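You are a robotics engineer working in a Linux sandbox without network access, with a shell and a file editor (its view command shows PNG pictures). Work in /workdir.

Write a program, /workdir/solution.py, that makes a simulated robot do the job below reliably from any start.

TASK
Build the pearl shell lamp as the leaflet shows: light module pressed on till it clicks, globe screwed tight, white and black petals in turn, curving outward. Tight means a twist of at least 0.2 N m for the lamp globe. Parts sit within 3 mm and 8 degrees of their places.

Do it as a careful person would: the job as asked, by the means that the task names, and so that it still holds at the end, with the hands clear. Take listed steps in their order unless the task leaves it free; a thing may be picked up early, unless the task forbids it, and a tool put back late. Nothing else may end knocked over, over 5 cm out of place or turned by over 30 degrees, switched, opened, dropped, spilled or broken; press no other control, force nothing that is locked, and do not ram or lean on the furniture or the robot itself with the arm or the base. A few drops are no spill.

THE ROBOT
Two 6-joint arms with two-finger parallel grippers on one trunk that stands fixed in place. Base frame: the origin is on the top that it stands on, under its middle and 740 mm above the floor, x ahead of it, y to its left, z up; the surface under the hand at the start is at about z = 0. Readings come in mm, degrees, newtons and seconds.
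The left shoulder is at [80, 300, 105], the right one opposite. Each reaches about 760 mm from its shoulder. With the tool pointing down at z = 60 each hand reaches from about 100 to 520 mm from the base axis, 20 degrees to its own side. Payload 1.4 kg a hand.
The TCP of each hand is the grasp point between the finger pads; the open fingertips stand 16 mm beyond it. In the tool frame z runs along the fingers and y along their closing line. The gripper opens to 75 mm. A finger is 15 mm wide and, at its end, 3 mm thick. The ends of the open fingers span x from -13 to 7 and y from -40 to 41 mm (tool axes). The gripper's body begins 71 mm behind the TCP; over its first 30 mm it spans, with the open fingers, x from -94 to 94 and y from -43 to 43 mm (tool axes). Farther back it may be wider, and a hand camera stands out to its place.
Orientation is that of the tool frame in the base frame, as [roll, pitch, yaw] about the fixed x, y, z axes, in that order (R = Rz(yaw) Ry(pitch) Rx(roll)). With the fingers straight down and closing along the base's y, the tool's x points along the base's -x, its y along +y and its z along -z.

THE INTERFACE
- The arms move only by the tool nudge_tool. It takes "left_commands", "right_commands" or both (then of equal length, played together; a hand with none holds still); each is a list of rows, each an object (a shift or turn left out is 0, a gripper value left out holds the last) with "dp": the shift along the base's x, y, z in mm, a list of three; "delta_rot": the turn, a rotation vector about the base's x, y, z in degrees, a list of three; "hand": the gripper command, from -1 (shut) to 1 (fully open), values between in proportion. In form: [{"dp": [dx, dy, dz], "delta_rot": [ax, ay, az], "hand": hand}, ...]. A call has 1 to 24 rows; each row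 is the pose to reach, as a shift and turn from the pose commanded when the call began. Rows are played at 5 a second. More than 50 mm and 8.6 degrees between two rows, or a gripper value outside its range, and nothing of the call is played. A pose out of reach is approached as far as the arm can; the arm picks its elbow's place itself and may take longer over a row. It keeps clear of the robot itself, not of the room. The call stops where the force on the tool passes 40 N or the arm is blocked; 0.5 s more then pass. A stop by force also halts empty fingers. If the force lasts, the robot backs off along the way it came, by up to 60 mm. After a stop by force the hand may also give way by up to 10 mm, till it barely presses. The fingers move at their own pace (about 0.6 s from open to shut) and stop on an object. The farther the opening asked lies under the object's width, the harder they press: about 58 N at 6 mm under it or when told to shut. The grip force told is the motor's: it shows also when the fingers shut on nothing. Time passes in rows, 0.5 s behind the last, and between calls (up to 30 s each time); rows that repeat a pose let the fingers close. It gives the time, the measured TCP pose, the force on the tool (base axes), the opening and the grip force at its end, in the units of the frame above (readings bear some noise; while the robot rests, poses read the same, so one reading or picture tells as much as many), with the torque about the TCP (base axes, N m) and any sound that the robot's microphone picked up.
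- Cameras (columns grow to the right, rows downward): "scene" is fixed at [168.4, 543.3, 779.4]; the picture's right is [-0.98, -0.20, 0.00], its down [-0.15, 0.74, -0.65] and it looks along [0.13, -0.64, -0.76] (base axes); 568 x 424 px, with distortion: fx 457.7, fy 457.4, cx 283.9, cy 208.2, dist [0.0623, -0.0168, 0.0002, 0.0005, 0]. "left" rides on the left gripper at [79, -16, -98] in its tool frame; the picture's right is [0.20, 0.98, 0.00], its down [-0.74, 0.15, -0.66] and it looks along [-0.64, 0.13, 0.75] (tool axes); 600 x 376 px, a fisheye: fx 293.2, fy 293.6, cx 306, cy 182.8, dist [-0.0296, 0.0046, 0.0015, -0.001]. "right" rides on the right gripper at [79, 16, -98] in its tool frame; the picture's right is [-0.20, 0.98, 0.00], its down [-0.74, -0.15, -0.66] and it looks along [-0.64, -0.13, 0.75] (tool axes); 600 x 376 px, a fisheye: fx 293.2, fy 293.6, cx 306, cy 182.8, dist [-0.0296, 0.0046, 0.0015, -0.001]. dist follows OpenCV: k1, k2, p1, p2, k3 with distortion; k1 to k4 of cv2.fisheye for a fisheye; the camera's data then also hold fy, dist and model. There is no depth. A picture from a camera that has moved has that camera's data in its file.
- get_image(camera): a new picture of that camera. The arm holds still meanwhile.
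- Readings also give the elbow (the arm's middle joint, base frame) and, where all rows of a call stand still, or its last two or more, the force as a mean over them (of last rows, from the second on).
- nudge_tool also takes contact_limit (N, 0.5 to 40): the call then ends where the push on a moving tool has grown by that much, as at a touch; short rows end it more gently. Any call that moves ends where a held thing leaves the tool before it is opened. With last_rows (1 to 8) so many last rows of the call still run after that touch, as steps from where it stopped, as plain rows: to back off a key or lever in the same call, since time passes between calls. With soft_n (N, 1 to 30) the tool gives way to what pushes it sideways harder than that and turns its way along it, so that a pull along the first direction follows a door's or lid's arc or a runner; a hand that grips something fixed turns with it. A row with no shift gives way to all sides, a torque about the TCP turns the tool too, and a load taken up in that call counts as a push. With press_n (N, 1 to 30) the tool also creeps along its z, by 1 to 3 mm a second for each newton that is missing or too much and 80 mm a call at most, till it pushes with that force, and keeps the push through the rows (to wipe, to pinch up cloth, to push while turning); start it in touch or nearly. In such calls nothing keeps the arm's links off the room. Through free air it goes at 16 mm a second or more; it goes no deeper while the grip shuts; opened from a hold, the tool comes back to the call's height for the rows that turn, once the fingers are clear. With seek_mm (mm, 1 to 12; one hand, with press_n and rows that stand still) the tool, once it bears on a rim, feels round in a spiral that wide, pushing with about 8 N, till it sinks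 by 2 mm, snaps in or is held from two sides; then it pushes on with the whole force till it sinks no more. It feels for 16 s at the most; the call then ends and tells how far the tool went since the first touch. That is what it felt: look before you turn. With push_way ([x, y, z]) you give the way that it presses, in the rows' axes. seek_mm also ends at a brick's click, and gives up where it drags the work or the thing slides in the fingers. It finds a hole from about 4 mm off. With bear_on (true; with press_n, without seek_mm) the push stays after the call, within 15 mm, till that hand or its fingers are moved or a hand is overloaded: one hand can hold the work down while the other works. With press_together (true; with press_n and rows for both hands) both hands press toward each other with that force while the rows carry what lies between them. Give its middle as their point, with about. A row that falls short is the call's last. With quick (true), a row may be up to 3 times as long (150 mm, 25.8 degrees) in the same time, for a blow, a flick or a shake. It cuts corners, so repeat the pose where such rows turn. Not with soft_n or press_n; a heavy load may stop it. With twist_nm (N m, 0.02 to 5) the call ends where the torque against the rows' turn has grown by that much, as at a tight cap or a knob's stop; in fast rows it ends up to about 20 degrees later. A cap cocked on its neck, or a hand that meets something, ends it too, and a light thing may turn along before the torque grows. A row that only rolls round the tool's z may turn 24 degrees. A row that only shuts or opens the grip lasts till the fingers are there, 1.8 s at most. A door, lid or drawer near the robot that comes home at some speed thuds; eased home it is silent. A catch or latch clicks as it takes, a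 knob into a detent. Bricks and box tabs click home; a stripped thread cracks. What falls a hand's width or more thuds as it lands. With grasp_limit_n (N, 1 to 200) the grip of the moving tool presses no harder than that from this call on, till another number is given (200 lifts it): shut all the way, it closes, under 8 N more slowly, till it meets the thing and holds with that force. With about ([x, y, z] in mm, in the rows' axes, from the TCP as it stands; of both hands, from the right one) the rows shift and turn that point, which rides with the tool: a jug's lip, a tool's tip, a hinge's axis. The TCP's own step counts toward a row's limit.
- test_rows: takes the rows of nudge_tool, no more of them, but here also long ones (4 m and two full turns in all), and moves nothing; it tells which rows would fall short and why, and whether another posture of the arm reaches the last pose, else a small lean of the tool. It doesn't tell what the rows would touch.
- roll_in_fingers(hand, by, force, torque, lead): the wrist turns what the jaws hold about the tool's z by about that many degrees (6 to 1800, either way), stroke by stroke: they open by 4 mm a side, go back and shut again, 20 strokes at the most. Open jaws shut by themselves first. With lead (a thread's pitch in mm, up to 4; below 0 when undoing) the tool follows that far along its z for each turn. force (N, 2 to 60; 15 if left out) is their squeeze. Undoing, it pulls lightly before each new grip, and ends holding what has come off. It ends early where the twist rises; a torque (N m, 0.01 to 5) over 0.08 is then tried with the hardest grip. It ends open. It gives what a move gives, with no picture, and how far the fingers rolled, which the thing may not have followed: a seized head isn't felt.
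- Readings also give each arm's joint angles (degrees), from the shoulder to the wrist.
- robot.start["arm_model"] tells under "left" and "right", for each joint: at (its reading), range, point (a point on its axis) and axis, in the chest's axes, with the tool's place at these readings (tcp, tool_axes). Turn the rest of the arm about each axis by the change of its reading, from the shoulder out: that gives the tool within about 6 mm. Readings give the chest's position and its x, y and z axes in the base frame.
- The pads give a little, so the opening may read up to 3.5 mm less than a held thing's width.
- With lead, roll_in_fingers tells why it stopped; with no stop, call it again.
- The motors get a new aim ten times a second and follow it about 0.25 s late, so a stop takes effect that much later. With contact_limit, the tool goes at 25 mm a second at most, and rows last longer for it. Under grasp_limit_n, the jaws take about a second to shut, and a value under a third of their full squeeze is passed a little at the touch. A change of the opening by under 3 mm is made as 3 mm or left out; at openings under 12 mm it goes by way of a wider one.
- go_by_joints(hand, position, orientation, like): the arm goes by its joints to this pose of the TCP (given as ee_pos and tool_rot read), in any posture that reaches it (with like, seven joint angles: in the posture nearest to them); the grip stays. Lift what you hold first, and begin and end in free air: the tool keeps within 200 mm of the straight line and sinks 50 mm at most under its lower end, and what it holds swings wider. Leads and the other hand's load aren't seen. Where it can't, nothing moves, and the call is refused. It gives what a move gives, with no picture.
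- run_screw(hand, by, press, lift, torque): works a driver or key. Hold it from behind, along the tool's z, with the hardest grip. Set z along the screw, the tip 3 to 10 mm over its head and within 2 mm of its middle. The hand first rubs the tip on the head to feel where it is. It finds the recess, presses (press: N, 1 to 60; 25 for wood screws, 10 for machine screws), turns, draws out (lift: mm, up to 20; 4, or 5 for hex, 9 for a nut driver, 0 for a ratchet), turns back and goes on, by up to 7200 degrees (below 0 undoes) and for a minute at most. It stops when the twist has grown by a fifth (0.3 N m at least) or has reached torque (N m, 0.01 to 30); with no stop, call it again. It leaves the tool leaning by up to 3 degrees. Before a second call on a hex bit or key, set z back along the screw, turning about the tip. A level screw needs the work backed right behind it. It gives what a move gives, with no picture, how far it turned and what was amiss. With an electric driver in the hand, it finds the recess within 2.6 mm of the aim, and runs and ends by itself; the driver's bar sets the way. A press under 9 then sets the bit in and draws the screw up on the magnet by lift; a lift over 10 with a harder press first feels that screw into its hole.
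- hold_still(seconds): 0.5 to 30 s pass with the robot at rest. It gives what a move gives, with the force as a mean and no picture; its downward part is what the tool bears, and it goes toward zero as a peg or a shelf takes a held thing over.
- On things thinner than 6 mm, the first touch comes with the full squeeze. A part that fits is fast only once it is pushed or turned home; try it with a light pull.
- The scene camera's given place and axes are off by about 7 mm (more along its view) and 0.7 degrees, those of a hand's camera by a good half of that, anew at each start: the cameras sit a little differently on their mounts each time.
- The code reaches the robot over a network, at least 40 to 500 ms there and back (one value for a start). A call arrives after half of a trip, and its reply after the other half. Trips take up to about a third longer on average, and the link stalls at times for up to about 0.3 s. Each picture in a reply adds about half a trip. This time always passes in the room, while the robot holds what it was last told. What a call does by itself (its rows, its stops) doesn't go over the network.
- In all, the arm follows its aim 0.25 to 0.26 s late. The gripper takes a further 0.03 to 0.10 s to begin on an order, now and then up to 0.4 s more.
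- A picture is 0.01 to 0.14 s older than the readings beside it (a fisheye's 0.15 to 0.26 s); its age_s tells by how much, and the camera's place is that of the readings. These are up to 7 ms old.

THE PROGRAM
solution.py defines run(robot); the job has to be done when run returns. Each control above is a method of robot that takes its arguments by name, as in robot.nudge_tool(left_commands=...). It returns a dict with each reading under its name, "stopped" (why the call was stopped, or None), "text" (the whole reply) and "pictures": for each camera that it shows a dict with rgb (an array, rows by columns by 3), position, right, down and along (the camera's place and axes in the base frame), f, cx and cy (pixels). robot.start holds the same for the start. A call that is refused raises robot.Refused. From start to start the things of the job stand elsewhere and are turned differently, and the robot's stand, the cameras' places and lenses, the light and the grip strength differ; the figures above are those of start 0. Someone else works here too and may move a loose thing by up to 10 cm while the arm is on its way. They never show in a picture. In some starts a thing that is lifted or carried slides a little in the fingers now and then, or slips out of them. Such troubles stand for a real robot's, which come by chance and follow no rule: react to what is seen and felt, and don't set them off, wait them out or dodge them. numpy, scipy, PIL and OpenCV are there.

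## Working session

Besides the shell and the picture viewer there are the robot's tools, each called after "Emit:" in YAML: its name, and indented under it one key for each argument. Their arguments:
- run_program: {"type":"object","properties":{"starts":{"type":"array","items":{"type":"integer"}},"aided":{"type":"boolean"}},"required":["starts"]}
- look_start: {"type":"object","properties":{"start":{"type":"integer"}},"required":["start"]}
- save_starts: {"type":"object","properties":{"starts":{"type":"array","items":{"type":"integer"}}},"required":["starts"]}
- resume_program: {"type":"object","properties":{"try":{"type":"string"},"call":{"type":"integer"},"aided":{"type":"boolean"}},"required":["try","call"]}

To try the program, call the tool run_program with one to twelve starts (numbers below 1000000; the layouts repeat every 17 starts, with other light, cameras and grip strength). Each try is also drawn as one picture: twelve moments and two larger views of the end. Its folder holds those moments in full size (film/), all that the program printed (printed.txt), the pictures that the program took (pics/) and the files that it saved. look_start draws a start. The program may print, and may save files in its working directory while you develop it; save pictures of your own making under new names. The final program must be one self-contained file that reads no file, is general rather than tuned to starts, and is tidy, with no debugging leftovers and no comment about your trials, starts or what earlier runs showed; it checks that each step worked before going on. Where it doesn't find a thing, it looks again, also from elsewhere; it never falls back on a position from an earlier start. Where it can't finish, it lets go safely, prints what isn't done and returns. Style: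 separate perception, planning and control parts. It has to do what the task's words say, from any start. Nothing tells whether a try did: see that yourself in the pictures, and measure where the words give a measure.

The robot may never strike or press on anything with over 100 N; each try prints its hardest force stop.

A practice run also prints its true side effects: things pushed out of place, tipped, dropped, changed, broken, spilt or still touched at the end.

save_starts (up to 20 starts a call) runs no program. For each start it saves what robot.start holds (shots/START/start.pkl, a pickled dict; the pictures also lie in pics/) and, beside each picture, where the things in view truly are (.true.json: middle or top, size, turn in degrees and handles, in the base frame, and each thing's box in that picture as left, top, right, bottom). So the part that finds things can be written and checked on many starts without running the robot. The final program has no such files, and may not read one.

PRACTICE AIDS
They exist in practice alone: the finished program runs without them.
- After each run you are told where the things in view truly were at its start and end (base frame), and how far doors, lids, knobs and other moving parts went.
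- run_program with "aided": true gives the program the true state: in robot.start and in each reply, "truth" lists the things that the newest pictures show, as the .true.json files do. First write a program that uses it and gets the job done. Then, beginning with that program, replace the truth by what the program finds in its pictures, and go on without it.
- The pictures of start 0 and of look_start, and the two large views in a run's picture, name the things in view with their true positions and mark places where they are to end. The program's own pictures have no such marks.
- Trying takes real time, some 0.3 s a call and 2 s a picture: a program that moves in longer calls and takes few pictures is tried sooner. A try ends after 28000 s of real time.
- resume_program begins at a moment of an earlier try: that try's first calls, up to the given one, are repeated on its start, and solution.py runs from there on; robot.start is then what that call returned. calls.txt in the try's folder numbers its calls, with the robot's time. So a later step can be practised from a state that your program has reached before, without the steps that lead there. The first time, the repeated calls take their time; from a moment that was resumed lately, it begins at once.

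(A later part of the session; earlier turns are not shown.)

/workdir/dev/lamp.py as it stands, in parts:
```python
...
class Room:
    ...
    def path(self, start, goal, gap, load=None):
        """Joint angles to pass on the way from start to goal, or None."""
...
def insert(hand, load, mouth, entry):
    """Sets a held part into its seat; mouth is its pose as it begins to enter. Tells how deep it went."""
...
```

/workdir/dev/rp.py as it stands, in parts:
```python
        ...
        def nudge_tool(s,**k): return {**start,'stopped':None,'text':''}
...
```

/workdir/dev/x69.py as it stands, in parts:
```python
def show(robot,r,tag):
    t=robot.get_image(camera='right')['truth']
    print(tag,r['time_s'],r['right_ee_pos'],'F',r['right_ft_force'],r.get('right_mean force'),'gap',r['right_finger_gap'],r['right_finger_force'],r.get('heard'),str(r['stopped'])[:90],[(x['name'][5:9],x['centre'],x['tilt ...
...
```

```bash
cd /workdir; cat src/50_job.py
```

```text
# ======================================================================================
# THE JOB
# ======================================================================================

SURVEY = np.array([  # joint angles from which a hand's camera sees its half of the table
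    [-50, -13, 102, 61, 87, 25], [-53, -25, 97, 78, 86, 23], [-45, -45, 116, 80, 82, 17], [0, -45, 116, 80, 82, 17],
    [0, -24, 96, 78, 90, 0], [0, -4, 93, 60, 90, 0], [33, -14, 84, 81, 84, 94], [29, -31, 111, 81, 85, 45],
    [45, -44, 115, 79, 90, 0], [50, -38, 102, 73, 72, 71]], float)
GRIPS = {"battery": 25, "module": 25, "globe": 25, "white petal": 20, "black petal": 20}  # in N
PATIENCE = {"battery": 1, "module": 1, "globe": 2, "white petal": 4, "black petal": 4}  # failures before a new hold
TRIES = 40  # steps that one part may take
FAULTS = (Trouble, ArithmeticError, LookupError, ValueError, cv2.error)  # after these a step is planned anew


class Job:
    """Builds the lamp stage by stage; after each step it plans anew from what the hands hold and the cameras see."""

    def __init__(self, robot):
        self.world = World(robot.start)
        self.heard, self.sought = [], set()
        self.hands = {side: Hand(robot, arm, self.heard) for side, arm in self.world.arms.items()}
        self.whites = self.slot = self.rested = None
        self.last_seen = np.array([300.0, 0, 0])
        self.turned, self.base_turns = 0.0, 0
        self.tight = self.inspected = False

    @property
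    def clicked(self):
        """Whether the module has snapped in and not come off since."""
        return [sound for sound in self.heard if sound in ("snap", "pop")][-1:] == ["snap"]

    # ---- moving about ----

    def posture(self, side):
        hand, load = self.hands[side], self.world.loads[side]
        if load is None:
            return Posture(hand.joints, hand.opening)
        return Posture(hand.joints, load.width, placed(load.pose, part_balls(load.kind)))

    def room(self, side):
        return Room(self.world, side, self.world.things, self.posture(other_side(side)))

    def travel(self, side, joints):
        hand, posture, room = self.hands[side], self.posture(side), self.room(side)
        if not joint_margin(joints) > 0:
            raise Trouble(f"the {side} arm can't reach its goal")
        way = room.path(hand.joints, joints, posture.gap, posture.load)
        if way is None and room.clearance(hand.joints[None], posture.gap, posture.load) < 8:
            line = room.way_out(hand.joints, posture.gap, posture.load)
            if line is not None:
                hand.play(line)
                way = room.path(hand.joints, joints, posture.gap, posture.load)
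        if way is None:
            self.world.mishaps[side] = np.r_[self.world.mishaps[side], [joints]]
            raise Trouble(f"no free way for the {side} arm")
        hand.bias = np.zeros(6)
        for start, corner in zip([hand.joints, *way], way):
            try:
                hand.play([corner])
            except Stopped as stop:
                if "other arm" in str(stop):
                    self.world.mishaps[side] = np.r_[self.world.mishaps[side], [joints]]
                    with suppress(Stopped):
                        hand.play([start])
                elif "left the tool" not in str(stop):
                    ahead = hand.joints + 8 * unit(corner - hand.joints)
                    self.world.barred[side] = np.r_[self.world.barred[side], [ahead]]
                raise

    def park(self, side):
        if abs(self.hands[side].joints - PARKED).max() > 4:
            self.travel(side, PARKED)

    def reach(self, side, tool):
        """Brings a hand to rest at a pose."""
        hand = self.hands[side]
        self.travel(side, hand.arm.joints_for(tool))
        hand.settle(tool, tries=1)
        return hand

    def look_from(self, side, joints):
        hand = self.hands[side]
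        self.park(other_side(side))
        self.travel(side, joints)
        hand.rest(2)
        return hand.look()

    def looks_at(self, point, count=3):
        """Pictures of a place from all round, taken one by one as they are asked for."""
        for side in nearer_first(point):
            for joints in viewpoints(Room(self.world, side, self.world.things), point, self.posture(side), count):
                yield self.look_from(side, joints)

    def looks_over_table(self, near):
        for side, joints in itertools.product(nearer_first(near), SURVEY):
            posture = self.posture(side)
            if Room(self.world, side, self.world.things).clearance(joints[None], posture.gap, posture.load) > 15:
                yield self.look_from(side, joints)

    def looks_all_round(self, point):
        return itertools.chain(self.looks_at(point), self.looks_over_table(point))

    # ---- finding things ----

    def survey(self):
        world, views = self.world, []
        for hand in self.hands.values():
            own = []
            for joints in SURVEY:
                hand.play([joints] * 3)
                own.append(hand.picture())
            hand.play([PARKED])
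            learn_table_colour(own)
            world.find_mount(own[::3])
            views += own
        for view in views:
            view.mask_fingers()
            view.even_light()
        world.find_base(views)
        if not world.all("base"):
            raise Trouble("the lamp's base is nowhere to be seen")
        world.calibrate()
        world.locate(world.base, views, 5)
        world.calibrate()
        world.find(world.missing(), views, (1.5, 0.5))
        for slack in (5, 3):
            for thing in world.things:
                world.locate(thing, views, slack)
            world.calibrate()
        world.find(world.missing(), views)

    def search(self, kind):
        """Looks for a missing thing where one was last seen and then all over the table; a find is checked closely."""
        world, views, known = self.world, [], len(self.world.things)
        for side, hand in self.hands.items():
            hand.opening = hand.opening if world.loads[side] else OPEN
        for view in self.looks_all_round(self.last_seen * [1, 1, 0]):
            views.append(view)
            world.find([kind], views, since=-1)
            if len(world.things) > known:
                more = [look for thing in world.things[known:]
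                        for look in itertools.islice(self.looks_at(thing.middle), 2)]
                views += more
                del world.things[known:]
                world.find([kind], views, since=-1 - len(more))
                world.things[known:] = [thing for thing in world.things[known:] if thing.evidence > 0.7]
            if len(world.things) > known:
                return
        self.sought.add(kind)
        raise Trouble(f"the {kind} is nowhere to be seen")

    def look_again(self, thing):
        self.world.things.remove(thing)
        self.last_seen = thing.middle
        self.search(thing.kind)

    def lamp_in(self, view, leeway):
        """The lamp's pose by a picture. If it isn't where it was, it is looked for, and the step begins anew."""
        world = self.world
        lamp = world.sight_lamp(view)
        if lamp is None:
            looks = itertools.chain([view], self.looks_all_round(world.base.middle))
            found = any(world.find_lamp(look) for look in looks)
            raise Trouble("the lamp had to be looked for" if found else "the lamp is nowhere to be seen")
        if norm(difference(lamp, world.base.pose)) > leeway:
            world.move_lamp(lamp)
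            raise Trouble("the lamp has moved")
        return lamp

    def face_lamp(self, side, tool):
        """Brings a hand to a pose by the lamp; gives the lamp's pose as the hand's camera finds it on the way."""
        world, load = self.world, self.world.loads[side]
        self.park(other_side(side))
        hand = self.reach(side, vantage(self.room(side), tool, self.posture(side), load))
        view = hand.look()
        if load is not None:
            self.check_load(side, view)
        before, lamp = world.base.pose, self.lamp_in(view, 12)
        world.move_lamp(lamp)
        if norm(difference(tool, hand.tool)) > 8:
            hand.glide(lamp @ inv(before) @ tool)
        return lamp

    def check_load(self, side, view=None):
        """Makes sure that a hand still holds its part, and how."""
        hand, load = self.hands[side], self.world.loads[side]
        if not load.fills(hand.gap):
            raise Trouble(f"the {side} hand has lost the {load.kind}")
        return load.width < 10 or load.refine(view or hand.look(), hand.arm.mount)

    def spot(self, hand, thing, slack):
        """Corrects a loose part's pose by a hand's camera; tells whether that shows the part."""
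        view = hand.look()
        sighting = self.world.sight(view, thing, thing.doubt(slack, slack, 1.5, 2.0 if is_petal(thing.kind) else 0.7))
        if sighting.good:
            thing.pose = view.pose @ sighting.pose
        return sighting.good

    def check_fitted(self, thing, *views):
        """Makes sure that a part sits in its seat; otherwise it counts as a loose one again."""
        for view in itertools.chain(views, self.looks_at(thing.middle, 2)):
            if self.world.sight_fitted(view, thing) is not None:
                return
        self.world.things.remove(thing)
        self.world.fallen.add(thing.kind)
        self.last_seen = thing.middle
        raise Trouble(f"the {thing.kind} is not in its seat")

    # ---- the steps ----

    def take(self, hand, kind, grasp, pose):
        """Closes a hand on a part that lies at this pose, from where the hand waits before it."""
        tool = pose @ grasp.tool
        low = apply(tool, hand_balls(hand.side, round(grasp.opening))[:, :3])[:, 2].min() < 4.5
        hand.glide(shift(z=-1.0 * low) @ tool, pace=5)
        slip = unscrew(inv(hand.tool) @ tool) * [1, 0, 1, 0, 1, 0]
        hand.shut(HARDEST_GRIP if grasp.width < 10 else GRIPS[kind])
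        load = Load(kind, grasp.width, screw(slip) @ inv(grasp.tool if grasp.squared is None else grasp.squared))
        if not load.fills(hand.gap):
            self.world.misses[hand.side].append(pose[:3, 3])
            hand.open(grasp.opening)
            hand.glide(tool @ shift(z=-APPROACH))
            raise Trouble(f"the {hand.side} hand has missed the {kind}")
        load.width, load.doubt = hand.gap, load.slack(2.0 if is_petal(kind) else 0.8)
        return load

    def pick(self, thing, step):
        world, grasp, hand = self.world, step.grasp, self.hands[step.side]
        self.park(other_side(step.side))
        hand.opening = float(grasp.opening)
        self.reach(step.side, step.tool @ shift(z=-APPROACH))
        spin = inv(thing.pose) @ step.pose
        for slack in (4, 1.5):
            if slack < 4:
                hand.settle(thing.pose @ spin @ grasp.tool @ shift(z=-WAIT), tries=2)
            if not self.spot(hand, thing, slack):
                hand.glide(step.tool @ shift(z=-APPROACH))
                return self.look_again(thing)
            if norm(difference(thing.pose @ spin @ grasp.tool, step.tool)) > 8:
                return hand.glide(step.tool @ shift(z=-APPROACH))
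        self.rested = thing.pose
        world.loads[hand.side] = self.take(hand, thing.kind, grasp, thing.pose @ spin)
        world.things.remove(thing)
        hand.glide(shift(z=45) @ hand.tool, pace=10)
        return self.check_load(hand.side)

    def drag_aside(self, petal, side, tools):
        hand, before = self.hands[side], petal.pose
        self.park(other_side(side))
        hand.opening = 0.0
        self.reach(side, tools[0] @ shift(z=-50))
        seen = self.spot(hand, petal, 4)
        if seen and norm(difference(petal.pose, before)) < 8:
            way = drag(hand, *petal.pose @ inv(before) @ tools)
            petal.pose = shift(*0.9 * way) @ petal.pose
            hand.glide(hand.tool @ shift(z=-50))
            seen = self.spot(hand, petal, 6)
        if not seen:
            self.look_again(petal)

    def hand_over(self, side, step):
        world, load, taker = self.world, self.world.loads[side], self.hands[step.side]
        self.park(step.side)
        giver = self.reach(side, step.pose @ inv(load.pose))
        self.check_load(side)
        pose = giver.tool @ load.pose
        taker.opening = float(step.grasp.opening)
        self.reach(step.side, pose @ step.grasp.tool @ shift(z=-APPROACH))
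        view = taker.look()
        doubt = Thing(load.kind, pose).doubt(3, 1.5, 3, 1.5)
        sighting = load.best_fit(view, inv(giver.tool) @ view.pose, doubt, giver.fingers_in(view), (0.4, 0.12))
        load.astray = not sighting.good
        if sighting.good:
            expected, pose = pose, view.pose @ sighting.pose
            if norm(difference(pose, expected)[3:]) > 9 and is_petal(load.kind):
                load.swing_like(replace(load, pose=inv(giver.tool) @ pose))
                raise Trouble(f"the {load.kind} has swung in the fingers")
        taker.settle(pose @ step.grasp.tool @ shift(z=-WAIT), tries=2)
        taken = self.take(taker, load.kind, step.grasp, pose)
        world.loads = {side: None, step.side: taken}
        giver.open(load.width + 16)
        giver.glide(giver.tool @ shift(z=-APPROACH))
        taker.rest(1)
        view = giver.look()
        taken.refine(view, inv(taker.tool) @ view.pose, taker.fingers_in(view), (2.0, 0.7))
        self.check_load(step.side)
        self.park(side)

    def lay(self, step):
        load = self.world.loads[step.side]
        self.park(other_side(step.side))
        hand = self.reach(step.side, shift(z=45) @ step.tool)
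        self.check_load(step.side)
        tool = step.pose @ inv(load.pose)
        hand.glide(shift(z=12) @ tool)
        hand.glide(tool, pace=4)
        self.let_go(hand, Thing(load.kind, step.seat), tool)

    def let_go(self, hand, thing, tool):
        hand.open(self.world.loads[hand.side].width + 20)
        self.world.loads[hand.side] = None
        self.world.things.append(thing)
        try:
            hand.glide(tool @ shift(z=-50), pace=10)
        except Trouble:
            self.park(hand.side)

    def fit(self, step):
        world, load, hand = self.world, self.world.loads[step.side], self.hands[step.side]
        entry, seat = entry_for(load.kind, step.grasp), inv(world.base.pose) @ step.pose
        hover = entry.pose(step.pose, entry.landing + (entry.depth + HOVER) * UP)
        lamp = self.face_lamp(step.side, hover @ inv(load.pose))
        mouth = lamp @ seat @ shift(z=entry.depth)
        try:
            depth = insert(hand, load, mouth, entry)
        except Stopped:
            depth = 0
        if depth < 0.7 * entry.depth or load.kind == "globe" and not self.clicked:
            hand.glide(shift(z=HOVER + max(mouth[2, 3] - (hand.tool @ load.pose)[2, 3], 0)) @ hand.tool, pace=5)
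            raise Trouble(f"the {load.kind} has not gone in well")
        if load.kind == "globe":
            seat, self.turned = shift(z=GLOBE_LOOSE), 0.0
        tool, thing = hand.tool, Thing(load.kind, world.base.pose @ seat, seat=seat)
        hand.glide(tool)
        self.let_go(hand, thing, tool)
        self.check_fitted(thing, hand.look())

    def watch_from(self, side, joints):
        """Takes a hand to a post by the lamp; gives its picture and the lamp's pose in that."""
        hand = self.hands[side]
        self.travel(side, joints)
        hand.rest(3)
        view = hand.look()
        return view, self.lamp_in(view, 14)

    def fit_petal(self, step):
        """One hand plants the petal while the other hand's camera watches its foot, from two posts in turn."""
        world, load, hand = self.world, self.world.loads[step.side], self.hands[step.side]
        watcher, entry = self.hands[other_side(step.side)], entry_for(load.kind, step.grasp)
        mouth = step.pose @ shift(z=entry.depth)
        hover, low = entry.pose(mouth, entry.landing + STANDOFF * UP, 0.5), entry.pose(mouth, entry.landing + 10 * UP)
        posts = watch_pair(world, step, hover, low)
        if not posts:
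            raise Trouble("no place to watch the slot from")
        watch, watcher.opening = Watch(world, watcher, hand, mouth), 0.0
        self.park(step.side)
        watch.aim(*self.watch_from(watcher.side, posts[0]))
        self.reach(step.side, hover @ inv(load.pose))
        try:
            watch.look()
            if norm(difference(watch.held.pose, load.pose)[3:]) > 8:
                raise Trouble(f"the {load.kind} has swung in the fingers")
            hand.settle(low @ inv(watch.held.pose), tries=2)
            watch.look()
            view, lamp = self.watch_from(watcher.side, posts[1])
            watch.aim(view, lamp)
            watch.look(view=view)
            for _ in range(2):
                if plant(hand, watch, entry) > entry.depth - 4:
                    break
                watch.lift(14)
                moved = inv(lamp) @ self.lamp_in(watcher.look(), 14)
                if norm(unscrew(moved)) > 2.5:
                    world.move_lamp(world.base.pose @ moved)
                    raise Trouble("the lamp has moved")
            else:
                raise Trouble(f"the {load.kind} has not gone in well")
        except Trouble:
            load.swing_like(watch.held)
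            watch.lift(STANDOFF)
            raise
        tool, thing = hand.tool, Thing(load.kind, step.pose, seat=inv(world.base.pose) @ step.pose)
        hand.glide(shift(z=-1) @ tool)
        self.let_go(hand, thing, tool)
        self.check_fitted(thing, watcher.look())

    def press_module(self):
        world, module = self.world, self.world.all("module")[0]
        if any(thing.kind == "globe" for thing in world.fitted):
            raise Trouble("the module has come loose under the globe")
        if "pop" in self.heard:
            self.check_fitted(module)
        empty = [side for side, load in world.loads.items() if load is None]
        found = press_step(world, empty, world.things, [apply(world.base.pose, MODULE_TOP * UP)])
        if found is None:
            return self.put_down()
        side, (tool,) = found
        hand, on_lamp = self.hands[side], inv(world.base.pose) @ tool
        hand.opening = 0.0
        lamp = self.face_lamp(side, tool @ shift(z=-40))
        press(hand, lamp @ on_lamp)
        hand.glide(tool @ shift(z=-40))
        if not self.clicked:
            self.check_fitted(module, hand.look())
            raise Trouble("the module has not clicked")

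    def begin_stroke(self, height, span, clockwise=True):
        """Brings an open hand round the lamp's axis; gives the hand and the tool poses of its stroke."""
        found = best_stroke(self.world, height, span)
        if found is None:
            raise Trouble("no hand can turn there")
        side, stroke = found[0], found[1][::1 if clockwise else -1]
        hand, on_lamp = self.hands[side], inv(self.world.base.pose) @ stroke
        hand.opening = OPEN
        stroke = self.face_lamp(side, stroke[0] @ shift(z=-APPROACH)) @ on_lamp
        hand.settle(stroke[0] @ shift(z=-10))
        return hand, stroke

    def turn_base(self, angle):
        """Turns the base by its socket or, once that is covered, by the tight globe."""
        height, width = (GLOBE_HOLD, ROUND_PARTS["globe"][0]) if self.tight else (SOCKET_HOLD, SOCKET_WIDTH)
        self.base_turns += 1
        hand, stroke = self.begin_stroke(height, max(abs(angle) + 2 * STROKE_STEP, 18), angle < 0)
        hand.glide(stroke[0])
        hand.shut(35 if self.tight else HARDEST_GRIP)
        if abs(hand.gap - width) < 5:
            with suppress(Stopped):
                hand.play(hand.arm.joints_for(stroke[:round(abs(angle) / STROKE_STEP) + 2]) + hand.bias)
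        hand.rest(2)
        hand.glide(hand.tool)
        hand.open(OPEN)
        hand.glide(hand.tool @ shift(z=-APPROACH))
        self.world.move_lamp(self.world.base.pose @ turn("z", angle))
        any(self.world.find_lamp(look) for look in self.looks_all_round(self.world.base.middle))

    def screw_globe(self):
        """Turns the globe till it resists, and then once more, slowly and with a firmer grip."""
        hand, stroke = self.begin_stroke(GLOBE_HOLD, STROKE_MOST)
        span = STROKE_STEP * (len(stroke) - 1)
        for _ in range(int(1250 / span) + 1):
            share, resisted = turn_stroke(hand, stroke, 16)
            self.turned += share * span
            if resisted:
                break
        self.tight = turn_stroke(hand, stroke[:5], 25, split=4)[1] and self.turned > 600
        hand.glide(stroke[0] @ shift(z=-APPROACH))
        if self.tight:
            globe = self.world.all("globe")[0]
            globe.seat = shift(z=GLOBE_TIGHT)
            globe.pose = self.world.base.pose @ globe.seat
            self.world.sight_fitted(hand.look(), globe)

    def inspect(self):
        """Looks at the finished lamp from both sides and makes sure that every petal still sits in its slot."""
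        views = list(self.looks_at(self.world.base.middle, 2))
        for thing in self.world.fitted:
            if is_petal(thing.kind):
                self.check_fitted(thing, *views)
        self.inspected = True

    # ---- choosing the next step ----

    def free_seats(self, kind):
        """The seats that are left for a kind of part, by their slots."""
        base = self.world.base.pose
        if not is_petal(kind):
            return {0: base @ shift(z=SEATS[kind][1])}
        self.whites = self.whites or white_slots(self.world)
        return {slot: slot_pose(base, slot) for slot in self.world.open_slots
                if (slot in self.whites) == (kind == "white petal")}

    def held_grasp(self, side):
        load = self.world.loads[side]
        return Grasp(inv(load.pose), min(load.width + 16, OPEN), load.width)

    def install(self, kind):
        """Takes one step toward fitting the parts of this kind."""
        world = self.world
        for side, load in world.loads.items():
            if load is not None:
                useful = load.kind == kind and load.troubles % (PATIENCE[kind] + 1) < PATIENCE[kind]
                return self.carry_on(side, load) if useful and not load.astray else self.put_down()
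        angle = base_turn(world, range(-56, 1, 4), 25) if self.tight else base_turn(world, range(-28, 29, 4), 11)
        if angle and self.base_turns < 6:
            return self.turn_base(angle)
        if kind in world.missing() and (kind not in self.sought or not world.loose(kind)):
            return self.search(kind)
        for thing in world.loose(kind):
            thing.surface()
        seats, pairs = self.free_seats(kind), [(world.loose(kind)[0], 0)]
        if is_petal(kind):
            pairs = petal_matches(world, kind, list(seats), world.things)[1]
        for thing, self.slot in pairs:
            dragging = is_petal(kind) and drag_step(world, thing)
            if dragging:
                return self.drag_aside(thing, *dragging)
            step = Planner(world, kind, [(seats[self.slot], 0)]).from_table(thing.pose)
            if step is not None:
                return self.pick(thing, step)
        blocker = blocker_step(world, world.loose(kind))
        if blocker is None:
            self.look_again(world.loose(kind)[0])
            raise Trouble(f"no way to take the {kind}")
        return self.pick(*blocker)

    def carry_on(self, side, load):
        seats = [(seat, LAY_COST / 2 * (slot != self.slot)) for slot, seat in self.free_seats(load.kind).items()]
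        step = Planner(self.world, load.kind, seats).from_hand(side, self.held_grasp(side), self.rested)
        return self.put_down() if step is None else self.carry_out(side, step)

    def carry_out(self, side, step):
        load = self.world.loads[side]
        if step is None:
            raise Trouble(f"no way on for the {load.kind}")
        if step.action == "pass":
            self.hand_over(side, step)
        elif step.action == "lay":
            self.lay(step)
        elif is_petal(load.kind):
            self.fit_petal(step)
        else:
            self.fit(step)

    def put_down(self):
        """Lays whatever the hands hold on a free place; a pinched petal is first taken by its tab, if it can be."""
        for side in [*SIDES, *SIDES]:
            load = self.world.loads[side]
            if load is not None:
                planner, grasp = Planner(self.world, load.kind, []), self.held_grasp(side)
                passes = planner.passes_back(side, grasp) if load.width < 10 and not load.astray else []
                lays = lay_places(planner.rooms[side], load.kind, grasp)
                self.carry_out(side, next(itertools.chain(passes, lays), None))

    def recover(self, fault):
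        """Notes the postures in which a step has failed and whether a part has been lost, and untangles the arms."""
        for side, hand in self.hands.items():
            self.world.mishaps[side] = np.r_[self.world.mishaps[side], [hand.joints]]
            load = self.world.loads[side]
            if load is not None:
                load.troubles += 1
                hand.rest(2)
                if not load.fills(hand.gap):
                    self.last_seen = hand.tool[:3, 3]
                    self.world.loads[side] = None
                    self.world.fallen.add(load.kind)
                    hand.open(load.width + 20)
        if "other arm" in str(fault):
            for side in 2 * sorted(SIDES, key=lambda side: self.world.loads[side] is not None):
                with suppress(Trouble):
                    self.park(side)

    def stages(self):
        """The leaflet's steps in order: their names, whether they are done, and what takes them a step further."""
        def fitting(kind):
            for number in range(WANTED[kind]):
                name = f"fitting {kind} {number + 1}" if is_petal(kind) else f"fitting the {kind}"
                yield name, sum(thing.kind == kind for thing in self.world.fitted) > number, lambda: self.install(kind)

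        yield "finding the base", bool(self.world.all("base")), self.survey
        yield from fitting("battery")
        yield from fitting("module")
        yield "pressing the module on", self.clicked, self.press_module
        yield from fitting("globe")
        yield "screwing the globe tight", self.tight, self.screw_globe
        yield from fitting("white petal")
        yield from fitting("black petal")
        yield "looking the lamp over", self.inspected, self.inspect

    def advance(self, action):
        try:
            action()
        except FAULTS as fault:
            print(f"Trying again: {fault}.")
            with suppress(Trouble):
                self.recover(fault)

    def run(self):
        tries = Counter()
        while True:
            left = [(name, action) for name, done, action in self.stages() if not done]
            if not left or tries[left[0][0]] == TRIES:
                break
            tries[left[0][0]] += 1
            self.advance(left[0][1])
        for action in [self.put_down] * 3 + [partial(self.park, side) for side in SIDES]:
            self.advance(action)
        print("Not done: " + ", ".join(name for name, _ in left) if left else "The lamp is built.")


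def run(robot):
    Job(robot).run()
```

```bash
cd /workdir; cp versions/065.py /tmp/fallback.py; cat src/40_control.py
```

```text
# ======================================================================================
# CONTROL: moving a hand, and the skills built on that
# ======================================================================================

ROWS_PER_CALL, ROW_SHIFT, ROW_TURN = 24, 40.0, 7.4
FRICTION = np.array([0.04, 0.14, 0.03, 0.38, 0.38, 0.38])  # how far each joint trails its aim
STIFFNESS = np.array([350.0, 350, 350, 18, 14, 12])  # of the joints, in N m per radian
HARDEST_GRIP = 200
CAUGHT = 5.0  # the depth at which a round part can no longer miss its seat
PROBE = 11.0  # how far outside its slot a petal first touches the base
TWIST = 0.3  # in N m beyond the twist of the free thread


class Trouble(Exception):
    """A step has not gone as planned."""


class Stopped(Trouble):
    """A move has ended early."""


class Hand:
    """One arm with its gripper and its camera. Tool poses are true ones; joint angles are readings."""

    def __init__(self, robot, arm, heard):
        self.robot, self.arm, self.side = robot, arm, arm.side
        self.read(robot.start)
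        self.aim, self.bias, self.opening, self.heard = self.joints, np.zeros(6), OPEN, heard

    def read(self, reply):
        self.joints = inverse_kinematics(self.arm.sign, read_pose(reply, self.side))
        self.gap = reply[self.side + "_finger_gap"]
        self.twist = reply[self.side + "_moment"][2]

    @property
    def tool(self):
        return self.arm.tool(self.joints)

    def poses(self, joints):
        return link_poses(self.arm.sign, joints)[-1]

    def play(self, rows, **options):
        """Runs through rows of joint angles, with more rows between those that lie far apart."""
        if not np.isfinite(rows).all():
            raise Trouble(f"the {self.side} arm is too short for a move")
        filled, rows = [], list(np.clip(rows, JOINT_MIN + 0.5, JOINT_MAX - 0.5))
        for start, end in zip([self.aim, *rows], rows):
            poses = self.poses(np.linspace(start, end, 9))
            steps = difference(poses[1:], poses[:-1])
            count = 8 * max(norm(steps[:, :3], axis=1).max() / ROW_SHIFT, norm(steps[:, 3:], axis=1).max() / ROW_TURN)
            filled += list(np.linspace(start, end, int(count) + 2)[1:])
        for chunk in np.array_split(np.array(filled), -(-len(filled) // ROWS_PER_CALL)):
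            commands = [{"dp": step[:3].tolist(), "delta_rot": step[3:].tolist(), "hand": 2 * self.opening / OPEN - 1}
                        for step in difference(self.poses(chunk), self.poses(self.aim))]
            try:
                reply = self.robot.nudge_tool(**{self.side + "_commands": commands}, **options)
            except self.robot.Refused as refusal:
                raise Trouble(f"a move of the {self.side} arm was refused: {refusal}") from refusal
            self.read(reply)
            self.heard += re.findall("snap|pop|thud|crack", str(reply.get("heard")))
            short = re.search(r"out of reach[^\n;]*", reply["text"])
            if reply["stopped"] or short:
                self.aim = self.joints
                raise Stopped(f"the {self.side} arm stopped: {reply['stopped'] or short.group()}")
            self.aim = chunk[-1]

    def levers(self, joints, point):
        """For each joint, how it moves a point of the tool, in metres per radian."""
        tools = self.arm.tool(joints + np.r_[np.zeros((1, 6)), 0.01 * np.eye(6)])
        points = apply(tools, [apply(inv(tools[0]), point)])[:, 0]
        return (points[1:] - points[0]) / 1000 / np.radians(0.01)

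    def deflection(self, joints, point, force):
        """How far the joints have to be aimed beyond their places to push on a point of the tool with a force."""
        return np.degrees(self.levers(joints, point) @ force / STIFFNESS)

    def give(self, point):
        """By how many millimetres a newton lifts this point of the tool."""
        return 1000 * np.sum(self.levers(self.joints, point)[:, 2] ** 2 / STIFFNESS)

    def glide(self, tool, pace=15.0, hold=3, push=None):
        """Goes straight to a tool pose; push is a point and the force to put on it there."""
        goal = self.arm.joints_for(tool)
        if not joint_margin(goal) > -1:
            raise Trouble(f"the {self.side} arm can't reach its goal")
        start, end = self.poses([self.joints, goal])
        step = difference(end, start)
        count = int(max(norm(step[:3]) / pace, norm(step[3:]) / min(pace, 6))) + 1
        shares = np.minimum(np.arange(1, count + hold + 1) / count, 1)
        rows = inverse_kinematics(self.arm.sign, stepped(start, shares[:, None] * step))
        lead = FRICTION * np.clip((goal - self.joints) / 0.1, -1, 1)
        self.play(rows + lead + self.bias + (self.deflection(goal, *push) if push else 0))

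    def settle(self, tool, tries=3):
        """Comes to rest in free air at a pose, and learns how far the arm sags there."""
        for _ in range(tries):
            self.glide(tool)
            if norm(difference(tool, self.tool) * [1, 1, 0.6, 1.5, 1.5, 1]) < 1.3:
                break
            self.bias = self.bias + 0.4 * (self.arm.joints_for(tool) - self.joints)

    def rest(self, rows, **options):
        with suppress(Stopped):
            self.play([self.aim] * rows, **options)

    def open(self, gap):
        self.opening = float(min(gap, OPEN))
        self.rest(3)

    def shut(self, force):
        """Shuts the fingers and waits till they rest."""
        self.opening = 0.0
        for rows in (5, 2, 2, 2):
            before = self.gap
            self.rest(rows, grasp_limit_n=force)
            if abs(self.gap - before) < 0.3:
                break

    def fingers_in(self, view):
        return [(finger, inv(view.pose) @ self.tool) for finger in finger_shapes(self.gap)]

    def picture(self):
        return View(self.arm, self.robot.get_image(camera=self.side)["pictures"][self.side], self.gap)

    def look(self):
        view = self.picture()
        view.mask_fingers()
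        view.even_light()
        return view


def insert(hand, load, mouth, entry):
    """Sets a held part into its seat; mouth is its pose as it begins to enter. Tells how deep it went."""
    grasp = inv(load.pose)

    def place():
        return (inv(mouth) @ hand.tool @ load.pose)[:3, 3]

    def go(goal, force, share=1.0, pace=2.0):
        pose = entry.pose(mouth, goal, share)
        hand.glide(pose @ grasp, pace, push=(pose[:3, 3], mouth[:3, :3] @ force))

    hand.settle(entry.pose(mouth, entry.landing + 7 * UP) @ grasp)
    go(entry.landing, np.zeros(3))
    way, pull = entry.way, 0.0
    for step in range(10):
        before = place()
        if before[2] < -CAUGHT or way * before[0] > 7 or pull > 3 and before[2] < 2 - CAUGHT:
            break
        go(before + [1.5 * way * (step > 0), 0, -1.5], np.array([way * pull, 0, -1.5]))
        if step > 0 and way * (place() - before)[0] < 1:
            pull = min(pull + 1.2, 4.8)
    go(place() - 3 * UP, -UP, 0)
    stalls = 0
    while place()[2] > 0.7 - entry.depth and stalls < 1 + (place()[2] < -CAUGHT):
        before = place()
        go(before * [1, 1, 0] + max(before[2] - 5, -entry.depth - 1) * UP, -(1 + 2 * stalls) * UP, 0)
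        stalls += place()[2] > before[2] - 1
    return -place()[2]


class Watch:
    """One hand's camera following the petal that the other holds. Places are in the frame of the slot's mouth."""

    def __init__(self, world, watcher, holder, mouth):
        self.world, self.watcher, self.holder, self.mouth = world, watcher, holder, mouth
        load = world.loads[holder.side]
        self.held = replace(load, doubt=load.doubt + covariance([4, 4, 4, 1.5, 1.5, 1.5], inv(load.pose)))
        self.camera = None

    def aim(self, view, lamp):
        """Notes where the camera is, by the lamp's pose in its picture."""
        self.camera = self.world.base.pose @ inv(lamp) @ view.pose

    def look(self, pressed=False, view=None):
        """The place of the petal's foot. A pressing arm bends unseen by its readings, so that look isn't kept."""
        held, holder, world = self.held, self.holder, self.world
        if pressed:
            held = replace(held, doubt=held.doubt + covariance([0.8, 0.8, 1.8, 0.5, 0.5, 0.3], np.eye(4)))
        else:
            held.doubt = held.doubt + covariance([0.5, 0.5, 0.5, 0.3, 0.3, 0.3], shift(z=30))
        others = [(thing.shape, thing.pose) for thing in [world.base] + world.fitted]
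        others += [(finger, holder.tool) for finger in finger_shapes(holder.gap)]
        others = [(shape, inv(self.camera) @ pose) for shape, pose in others]
        seen = held.follow(view or self.watcher.look(), inv(holder.tool) @ self.camera, others)
        if not (held.fills(holder.gap) and (seen or pressed)):
            raise Trouble(f"the {held.kind} can't be seen over its slot")
        return (inv(self.mouth) @ holder.tool @ held.pose)[:3, 3]

    def lift(self, height):
        """Draws the petal straight up till its foot is so high, going by the arm's readings."""
        foot = inv(self.mouth) @ self.holder.tool @ self.held.pose
        self.holder.glide(shift(z=np.clip(height - foot[2, 3], 5, 45)) @ self.holder.tool, pace=5)

    def touched(self, miss):
        """Takes in that the foot was seen so much too low when it touched the base's top."""
        held = self.held
        up = np.r_[(self.holder.tool @ held.pose)[2, :3], 0, 0, 0]
        gain = held.doubt @ up / (up @ held.doubt @ up + 1.5 ** 2)
        held.pose, self.mouth = held.pose @ screw(gain * miss), shift(z=(up @ gain - 1) * miss) @ self.mouth


def plant(hand, watch, entry):
    """Feels a held petal into its slot, with a look after each move. Tells how deep it went.

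    The tab's lowest corner first touches the base's top, which shows how far off it is seen. It is then set down
    till it sinks into the slot, hops along that to its end, and is pushed home upright.
    """
    mirror, give = np.array([entry.way, 1, 1]), hand.give(watch.mouth[:3, 3])
    top = -apply(entry.pose(np.eye(4), np.zeros(3)), oblong(-7.5, 7.5, -2, 2, 0))[:, 2].min()

    def tool(place, share):
        return entry.pose(watch.mouth, mirror * place, share) @ inv(watch.held.pose)

    def hover(place):
        for _ in range(2):
            hand.settle(tool(place, 1), tries=1)
            if norm(mirror * watch.look() - place) < 2.5:
                break

    def push(place, share, force):
        hand.glide(tool(place - force * give * UP, share), 2.5)
        return mirror * watch.look(pressed=True)

    x, y, _ = mirror * entry.landing
    hover([x, PROBE, top + 4])
    for low in (top - 3.5, top - 7.5, top - 11.5):
        place = push([x, PROBE, low], 1, 2)
        if place[2] > low + 1:
            break
    hand.glide(shift(z=6) @ hand.tool, 4, hold=0)
    watch.touched(np.clip(0.9 * (top - place[2]), -4, 4))
    aims = y + np.linspace(-3, 3, 31)
    chances = np.exp(-((aims - y) / 2.1) ** 2)
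    for back in (0, 0, 1.5, 0, 2.5):
        aim = aims[chances.argmax()]
        hover([x - back, aim + 0.5, top + 4])
        place = push([x - back, aim, top - 3.5], 1, 2)
        if place[2] < top - 1.6:
            break
        chances *= np.prod([1 - 0.7 * np.exp(-((aims - tried) / 0.7) ** 2) for tried in (aim, place[1])], 0)
    else:
        return 0.0
    place, lift = push(place + [1, -0.5, -2], SIDE_LEAN, 1.5), -0.3 - 0.6 * give
    for _ in range(6):
        if place[2] < -3.2 or place[0] > 3 or place[2] > 1.2 and place[0] > 0 or lift > 1.5:
            break
        hop = place + [np.clip(4 - place[0], 2.5, 4.5), 0, 0]
        hand.glide(tool(hop + lift * UP, SIDE_LEAN), 6, hold=1)
        before, place = place, push(hop - 1.5 * UP, SIDE_LEAN, 1.5)
        lift += 0.8 * (place[0] < before[0] + 1.2)
    stalls = 0
    for _ in range(7):
        goal = np.maximum(place * [0.6, 0.6, 1] + [2 * (place[2] > -5), 0, -5], -entry.depth - 1)
        before, place = place, push(goal, 0, 2 + 2 * stalls)
        stalls += place[2] > before[2] - 0.7
        if place[2] > -1.5 or place[2] < 2.5 - entry.depth or stalls > (place[2] < -5):
            break
    return -place[2]


def press(hand, tool):
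    """Presses down with the fingertips, harder and harder, till something clicks."""
    tip, earlier = apply(tool, -FINGERTIP[:3, 3]), len(hand.heard)
    hand.shut(HARDEST_GRIP)
    hand.settle(shift(z=6) @ tool)
    hand.glide(tool, pace=2)
    for force in range(8, 50, 5):
        hand.glide(shift(z=-0.4 * force) @ tool, push=(tip, -force * UP))
        if "snap" in hand.heard[earlier:]:
            break
    hand.glide(shift(z=10) @ tool, pace=8)


def drag(hand, start, end):
    """Presses lightly on what lies under the fingertips at one tool pose and slides it toward another.

    Gives how far the fingertips went.
    """
    pressed = shift(z=-0.5 - 3 * hand.give(apply(start, -FINGERTIP[:3, 3])))
    hand.shut(HARDEST_GRIP)
    hand.settle(shift(z=6) @ start)
    hand.glide(pressed @ start, pace=3)
    before = hand.tool
    hand.glide(pressed @ end, pace=3)
    way = difference(hand.tool, before)[:3] * [1, 1, 0]
    hand.glide(shift(z=12) @ hand.tool, pace=4, hold=0)
    return way


def turn_stroke(hand, stroke, force, split=1):
    """Grips at the first of these tool poses, turns through them, lets go and comes back.

    Gives the share of the stroke that was turned, and whether the twist rose; split slows it by so many times.
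    """
    rows = hand.arm.joints_for(shift(z=np.linspace(0, -len(stroke) / 10, len(stroke))) @ stroke) + hand.bias
    hand.glide(stroke[0])
    hand.shut(force)
    held = abs(hand.gap - ROUND_PARTS["globe"][0]) < 5
    try:
        if held:
            slowed = [np.linspace(start, end, split + 1)[1:] for start, end in zip(rows, rows[1:])]
            hand.play(np.concatenate(slowed), twist_nm=TWIST)
        resisted = held and -hand.twist > TWIST + 0.1
    except Stopped:
        resisted = True
    reached = norm(rows - hand.joints, axis=1).argmin()
    hand.open(OPEN)
    hand.play(rows[reached::-1])
    if not held:
        raise Trouble("the globe is not between the fingers")
    return reached / (len(rows) - 1), resisted
```

```bash
cd /workdir; ls runs/065_start504 | head; sed -n 135,165p runs/065_start504/calls.txt | cut -c1-330; cat runs/069_start504/printed.txt | cut -c1-500; cat runs/068_start504/printed.txt | cut -c1-500
```

```text
calls.txt
film
film.png
job.pkl
pics
printed.txt
solution.py
135 227.9 s get_image
136 232.3 s nudge_tool
137 233.8 s nudge_tool
138 237.0 s nudge_tool
139 238.4 s nudge_tool
140 238.6 s get_image
141 240.3 s nudge_tool
142 241.8 s nudge_tool
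143 243.8 s nudge_tool
144 245.4 s nudge_tool
145 247.0 s nudge_tool
146 249.1 s nudge_tool
147 250.9 s nudge_tool
148 252.7 s nudge_tool
149 254.5 s nudge_tool
150 256.2 s nudge_tool
151 257.6 s nudge_tool
152 258.4 s nudge_tool
153 260.6 s nudge_tool
154 260.7 s get_image
155 266.0 s nudge_tool
156 268.9 s nudge_tool
157 270.3 s nudge_tool
158 270.4 s get_image
159 272.5 s nudge_tool
160 273.9 s nudge_tool
161 275.4 s nudge_tool
162 276.8 s nudge_tool
163 279.6 s nudge_tool
164 280.6 s nudge_tool
165 286.0 s nudge_tool
open 258.4 [191.9, 90.6, 109.7] F [-1.3, -2.6, 0.1] [13.65, 5.19, 32.17] gap 74.9 0.0 None stopped in row 1 (right hand): the force on the tool passed its limit at 110 N (the readin [('base', [187.0, 111.0, 31.0], 0), ('glob', [187.0, 111.0, 92.0], 0)]
time_s: 257.6 | right_ee_pos: [191.9, 86.6, 107.8] | right_tool_rot: [179.0, 12.8, -122.2] | right_ft_force: [1.3, 2.1, 1.3] | right_mean force: [1.05, 2.01, 1.71] | right_moment: [-0.02, 0.03, -0.01] | right_finger_gap: 55.9 | right_finger_force: 25.7 | right_joint angles: [70.6, 28.4, 0.0, 72.0, 66.8, 91.9, 12.4] | right_elbow: [107.7, -163.0, 337.2] | right joints allow a turn about the tool's z of: [110.0, -130.0]
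[('lamp base', [190.0, 104.0, 31.0], 0), ('light module', [190.0, 104.0, 74.0], 0), ('lamp globe', [188.0, 102.0, 94.0], 2)]
[('lamp base', [190.0, 104.0, 31.0], 0), ('light module', [190.0, 104.0, 74.0], 0), ('lamp globe', [188.0, 102.0, 94.0], 2)]
```

```bash
cd /workdir; cat > solution.py <<'E'
import sys; sys.path.insert(0,'/workdir/dev'); from x69 import *
def run(robot):
    go(robot,'down',dp=(0,0,-2.5))
    go(robot,'down',dp=(0,0,-2.5))
    r=robot.nudge_tool(right_commands=[{'hand':1}]*3)
    print(r['text'][:900])
    show(robot,r,'open')
E
```

```text
(no output)
```

Emit:
resume_program:
  try: "065_start504"
  call: 151
  aided: true

```text
start 504: the program ran to its end; ended at 262 s after 6 calls; force stops 0; side effects: none; picture: runs/070_start504/film.png
truly, at the start (base frame, mm): lamp base middle [190.0, 104.0, 31.0], turned 73.0 degrees; lamp battery middle [287.0, 531.0, 20.0], turned -104.0 degrees; white shell petal middle [247.0, 336.0, 10.0], turned 151.0 degrees; white shell petal middle [144.0, 367.0, 10.0], turned 174.0 degrees; white shell petal middle [386.0, 194.0, 10.0], turned 12.0 degrees; black shell petal middle [223.0, -112.0, 10.0], turned -176.0 degrees; black shell petal middle [428.0, -178.0, 10.0], turned -13.0 degrees; black shell petal middle [312.0, -147.0, 10.0], turned 43.0 degrees; light module middle [427.0, 304.0, 12.0], turned 167.0 degrees; lamp globe middle [491.0, 52.0, 29.0], turned -3.0 degrees; leaflet middle [610.0, 394.0, 133.0], turned -102.0 degrees; polished half shell middle [610.0, -300.0, 6.0], turned -20.0 degrees; polished half shell middle [670.0, -150.0, 6.0], turned -90.0 degrees
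truly, at the end (base frame, mm): lamp base middle [190.0, 104.0, 31.0], turned 73.0 degrees; white shell petal middle [247.0, 336.0, 10.0], turned 151.0 degrees; white shell petal middle [144.0, 367.0, 10.0], turned 174.0 degrees; white shell petal middle [386.0, 194.0, 10.0], turned 12.0 degrees; black shell petal middle [223.0, -112.0, 10.0], turned -176.0 degrees; black shell petal middle [428.0, -178.0, 10.0], turned -13.0 degrees; black shell petal middle [312.0, -147.0, 10.0], turned 43.0 degrees; lamp globe middle [190.0, 104.0, 92.0], turned 163.0 degrees; leaflet middle [610.0, 394.0, 133.0], turned -102.0 degrees
down 258.8 [192.1, 87.4, 106.9] F [2.7, 5.5, 8.8] [1.58, 4.67, 7.72] gap 55.9 26.1 None None [('base', [190.0, 104.0, 31.0], 0), ('glob', [188.0, 102.0, 93.0], 4)]
down 260.2 [192.9, 88.0, 106.0] F [1.1, 3.6, 9.9] [1.62, 4.3, 10.08] gap 55.9 26.0 None None [('base', [190.0, 104.0, 31.0], 0), ('glob', [189.0, 103.0, 93.0], 3)]
time_s: 261.9
left_ee_pos: [219.3, 457.5, 280.9]
left_tool_rot: [179.9, 43.3, -135.6]
left_ft_force: [-0.1, 1.0, -0.5]
left_mean force: [-0.22, 0.34, -0.5]
left_moment: [0.05, -0.03, -0.06]
left_finger_gap: 71.8
left_finger_force: 0.1
left_joint angles: [-44.7, -29.7, 0.0, 96.5, 69.8, 90.0, -0.2]
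left_elbow: [-19.1, 221.9, 334.2]
right_ee_pos: [192.7, 86.6, 103.8]
right_tool_rot: [179.0, 13.1, -122.3]
right_ft_force: [0.0, 0.4, 3.0]
right_mean force: [0.02, 0.84, 2.81]
right_moment: [-0.07, -0.01, 0.01]
right_finger_gap: 74.8
right_finger_force: 0.1
right_joint angles: [70.5, 28.1, 0.0, 73.4, 65.5, 91.9, 12.5]
right_elbow: [108.0, -164.1, 337.9]
right joints allow a turn about the tool's z of: [110.0, -130.0]
chest position: [0.1, 0.1, 105.2]
chest axes: [[1.0, 0.0, 0.0], [0.0, 1.0, 0.0], [0.0, 0.0, 1.0]]
open 261.9 [192.7, 86.6, 103.8] F [0.0, 0.4, 3.0] [0.02, 0.84, 2.81] gap 74.8 0.1 None None [('base', [190.0, 104.0, 31.0], 0), ('glob', [190.0, 104.0, 92.0], 0)]
```

```bash
cd /workdir; cat > solution.py <<'E'
import sys; sys.path.insert(0,'/workdir/dev'); from x69 import *
def run(robot):
    r=robot.nudge_tool(right_commands=[{'hand':0.6}]*3)
    print(r['stopped'])
    show(robot,r,'open .6')
    go(robot,'open',hand=1)
E
```

```text
(no output)
```

Emit:
resume_program:
  try: "065_start504"
  call: 151
  aided: true

```text
start 504: the program ran to its end; ended at 260 s after 4 calls; force stops 1, the hardest at 110 N; side effects: none; picture: runs/071_start504/film.png
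truly, at the start (base frame, mm): lamp base middle [190.0, 104.0, 31.0], turned 73.0 degrees; lamp battery middle [287.0, 531.0, 20.0], turned -104.0 degrees; white shell petal middle [247.0, 336.0, 10.0], turned 151.0 degrees; white shell petal middle [144.0, 367.0, 10.0], turned 174.0 degrees; white shell petal middle [386.0, 194.0, 10.0], turned 12.0 degrees; black shell petal middle [223.0, -112.0, 10.0], turned -176.0 degrees; black shell petal middle [428.0, -178.0, 10.0], turned -13.0 degrees; black shell petal middle [312.0, -147.0, 10.0], turned 43.0 degrees; light module middle [427.0, 304.0, 12.0], turned 167.0 degrees; lamp globe middle [491.0, 52.0, 29.0], turned -3.0 degrees; leaflet middle [610.0, 394.0, 133.0], turned -102.0 degrees; polished half shell middle [610.0, -300.0, 6.0], turned -20.0 degrees; polished half shell middle [670.0, -150.0, 6.0], turned -90.0 degrees
truly, at the end (base frame, mm): lamp base middle [187.0, 111.0, 31.0], turned 78.0 degrees; white shell petal middle [247.0, 336.0, 10.0], turned 151.0 degrees; white shell petal middle [144.0, 367.0, 10.0], turned 174.0 degrees; white shell petal middle [386.0, 194.0, 10.0], turned 12.0 degrees; black shell petal middle [223.0, -112.0, 10.0], turned -176.0 degrees; black shell petal middle [428.0, -178.0, 10.0], turned -13.0 degrees; black shell petal middle [312.0, -147.0, 10.0], turned 43.0 degrees; lamp globe middle [187.0, 111.0, 92.0], turned 158.0 degrees; leaflet middle [610.0, 394.0, 133.0], turned -102.0 degrees
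stopped in row 1 (right hand): the force on the tool passed its limit at 110 N (the readings are from after the stop); the commanded pose is now the measured one
open .6 258.4 [191.7, 93.4, 109.9] F [-2.1, -1.3, -0.3] [13.65, 5.19, 32.17] gap 57.3 0.2 None stopped in row 1 (right hand): the force on the tool passed its limit at 110 N (the readin [('base', [187.0, 111.0, 31.0], 0), ('glob', [187.0, 111.0, 92.0], 0)]
open 259.9 [190.7, 89.8, 109.8] F [-0.3, -1.0, -0.3] [-0.72, -1.49, -0.27] gap 75.0 0.2 None None [('base', [187.0, 111.0, 31.0], 0), ('glob', [187.0, 111.0, 92.0], 0)]
```

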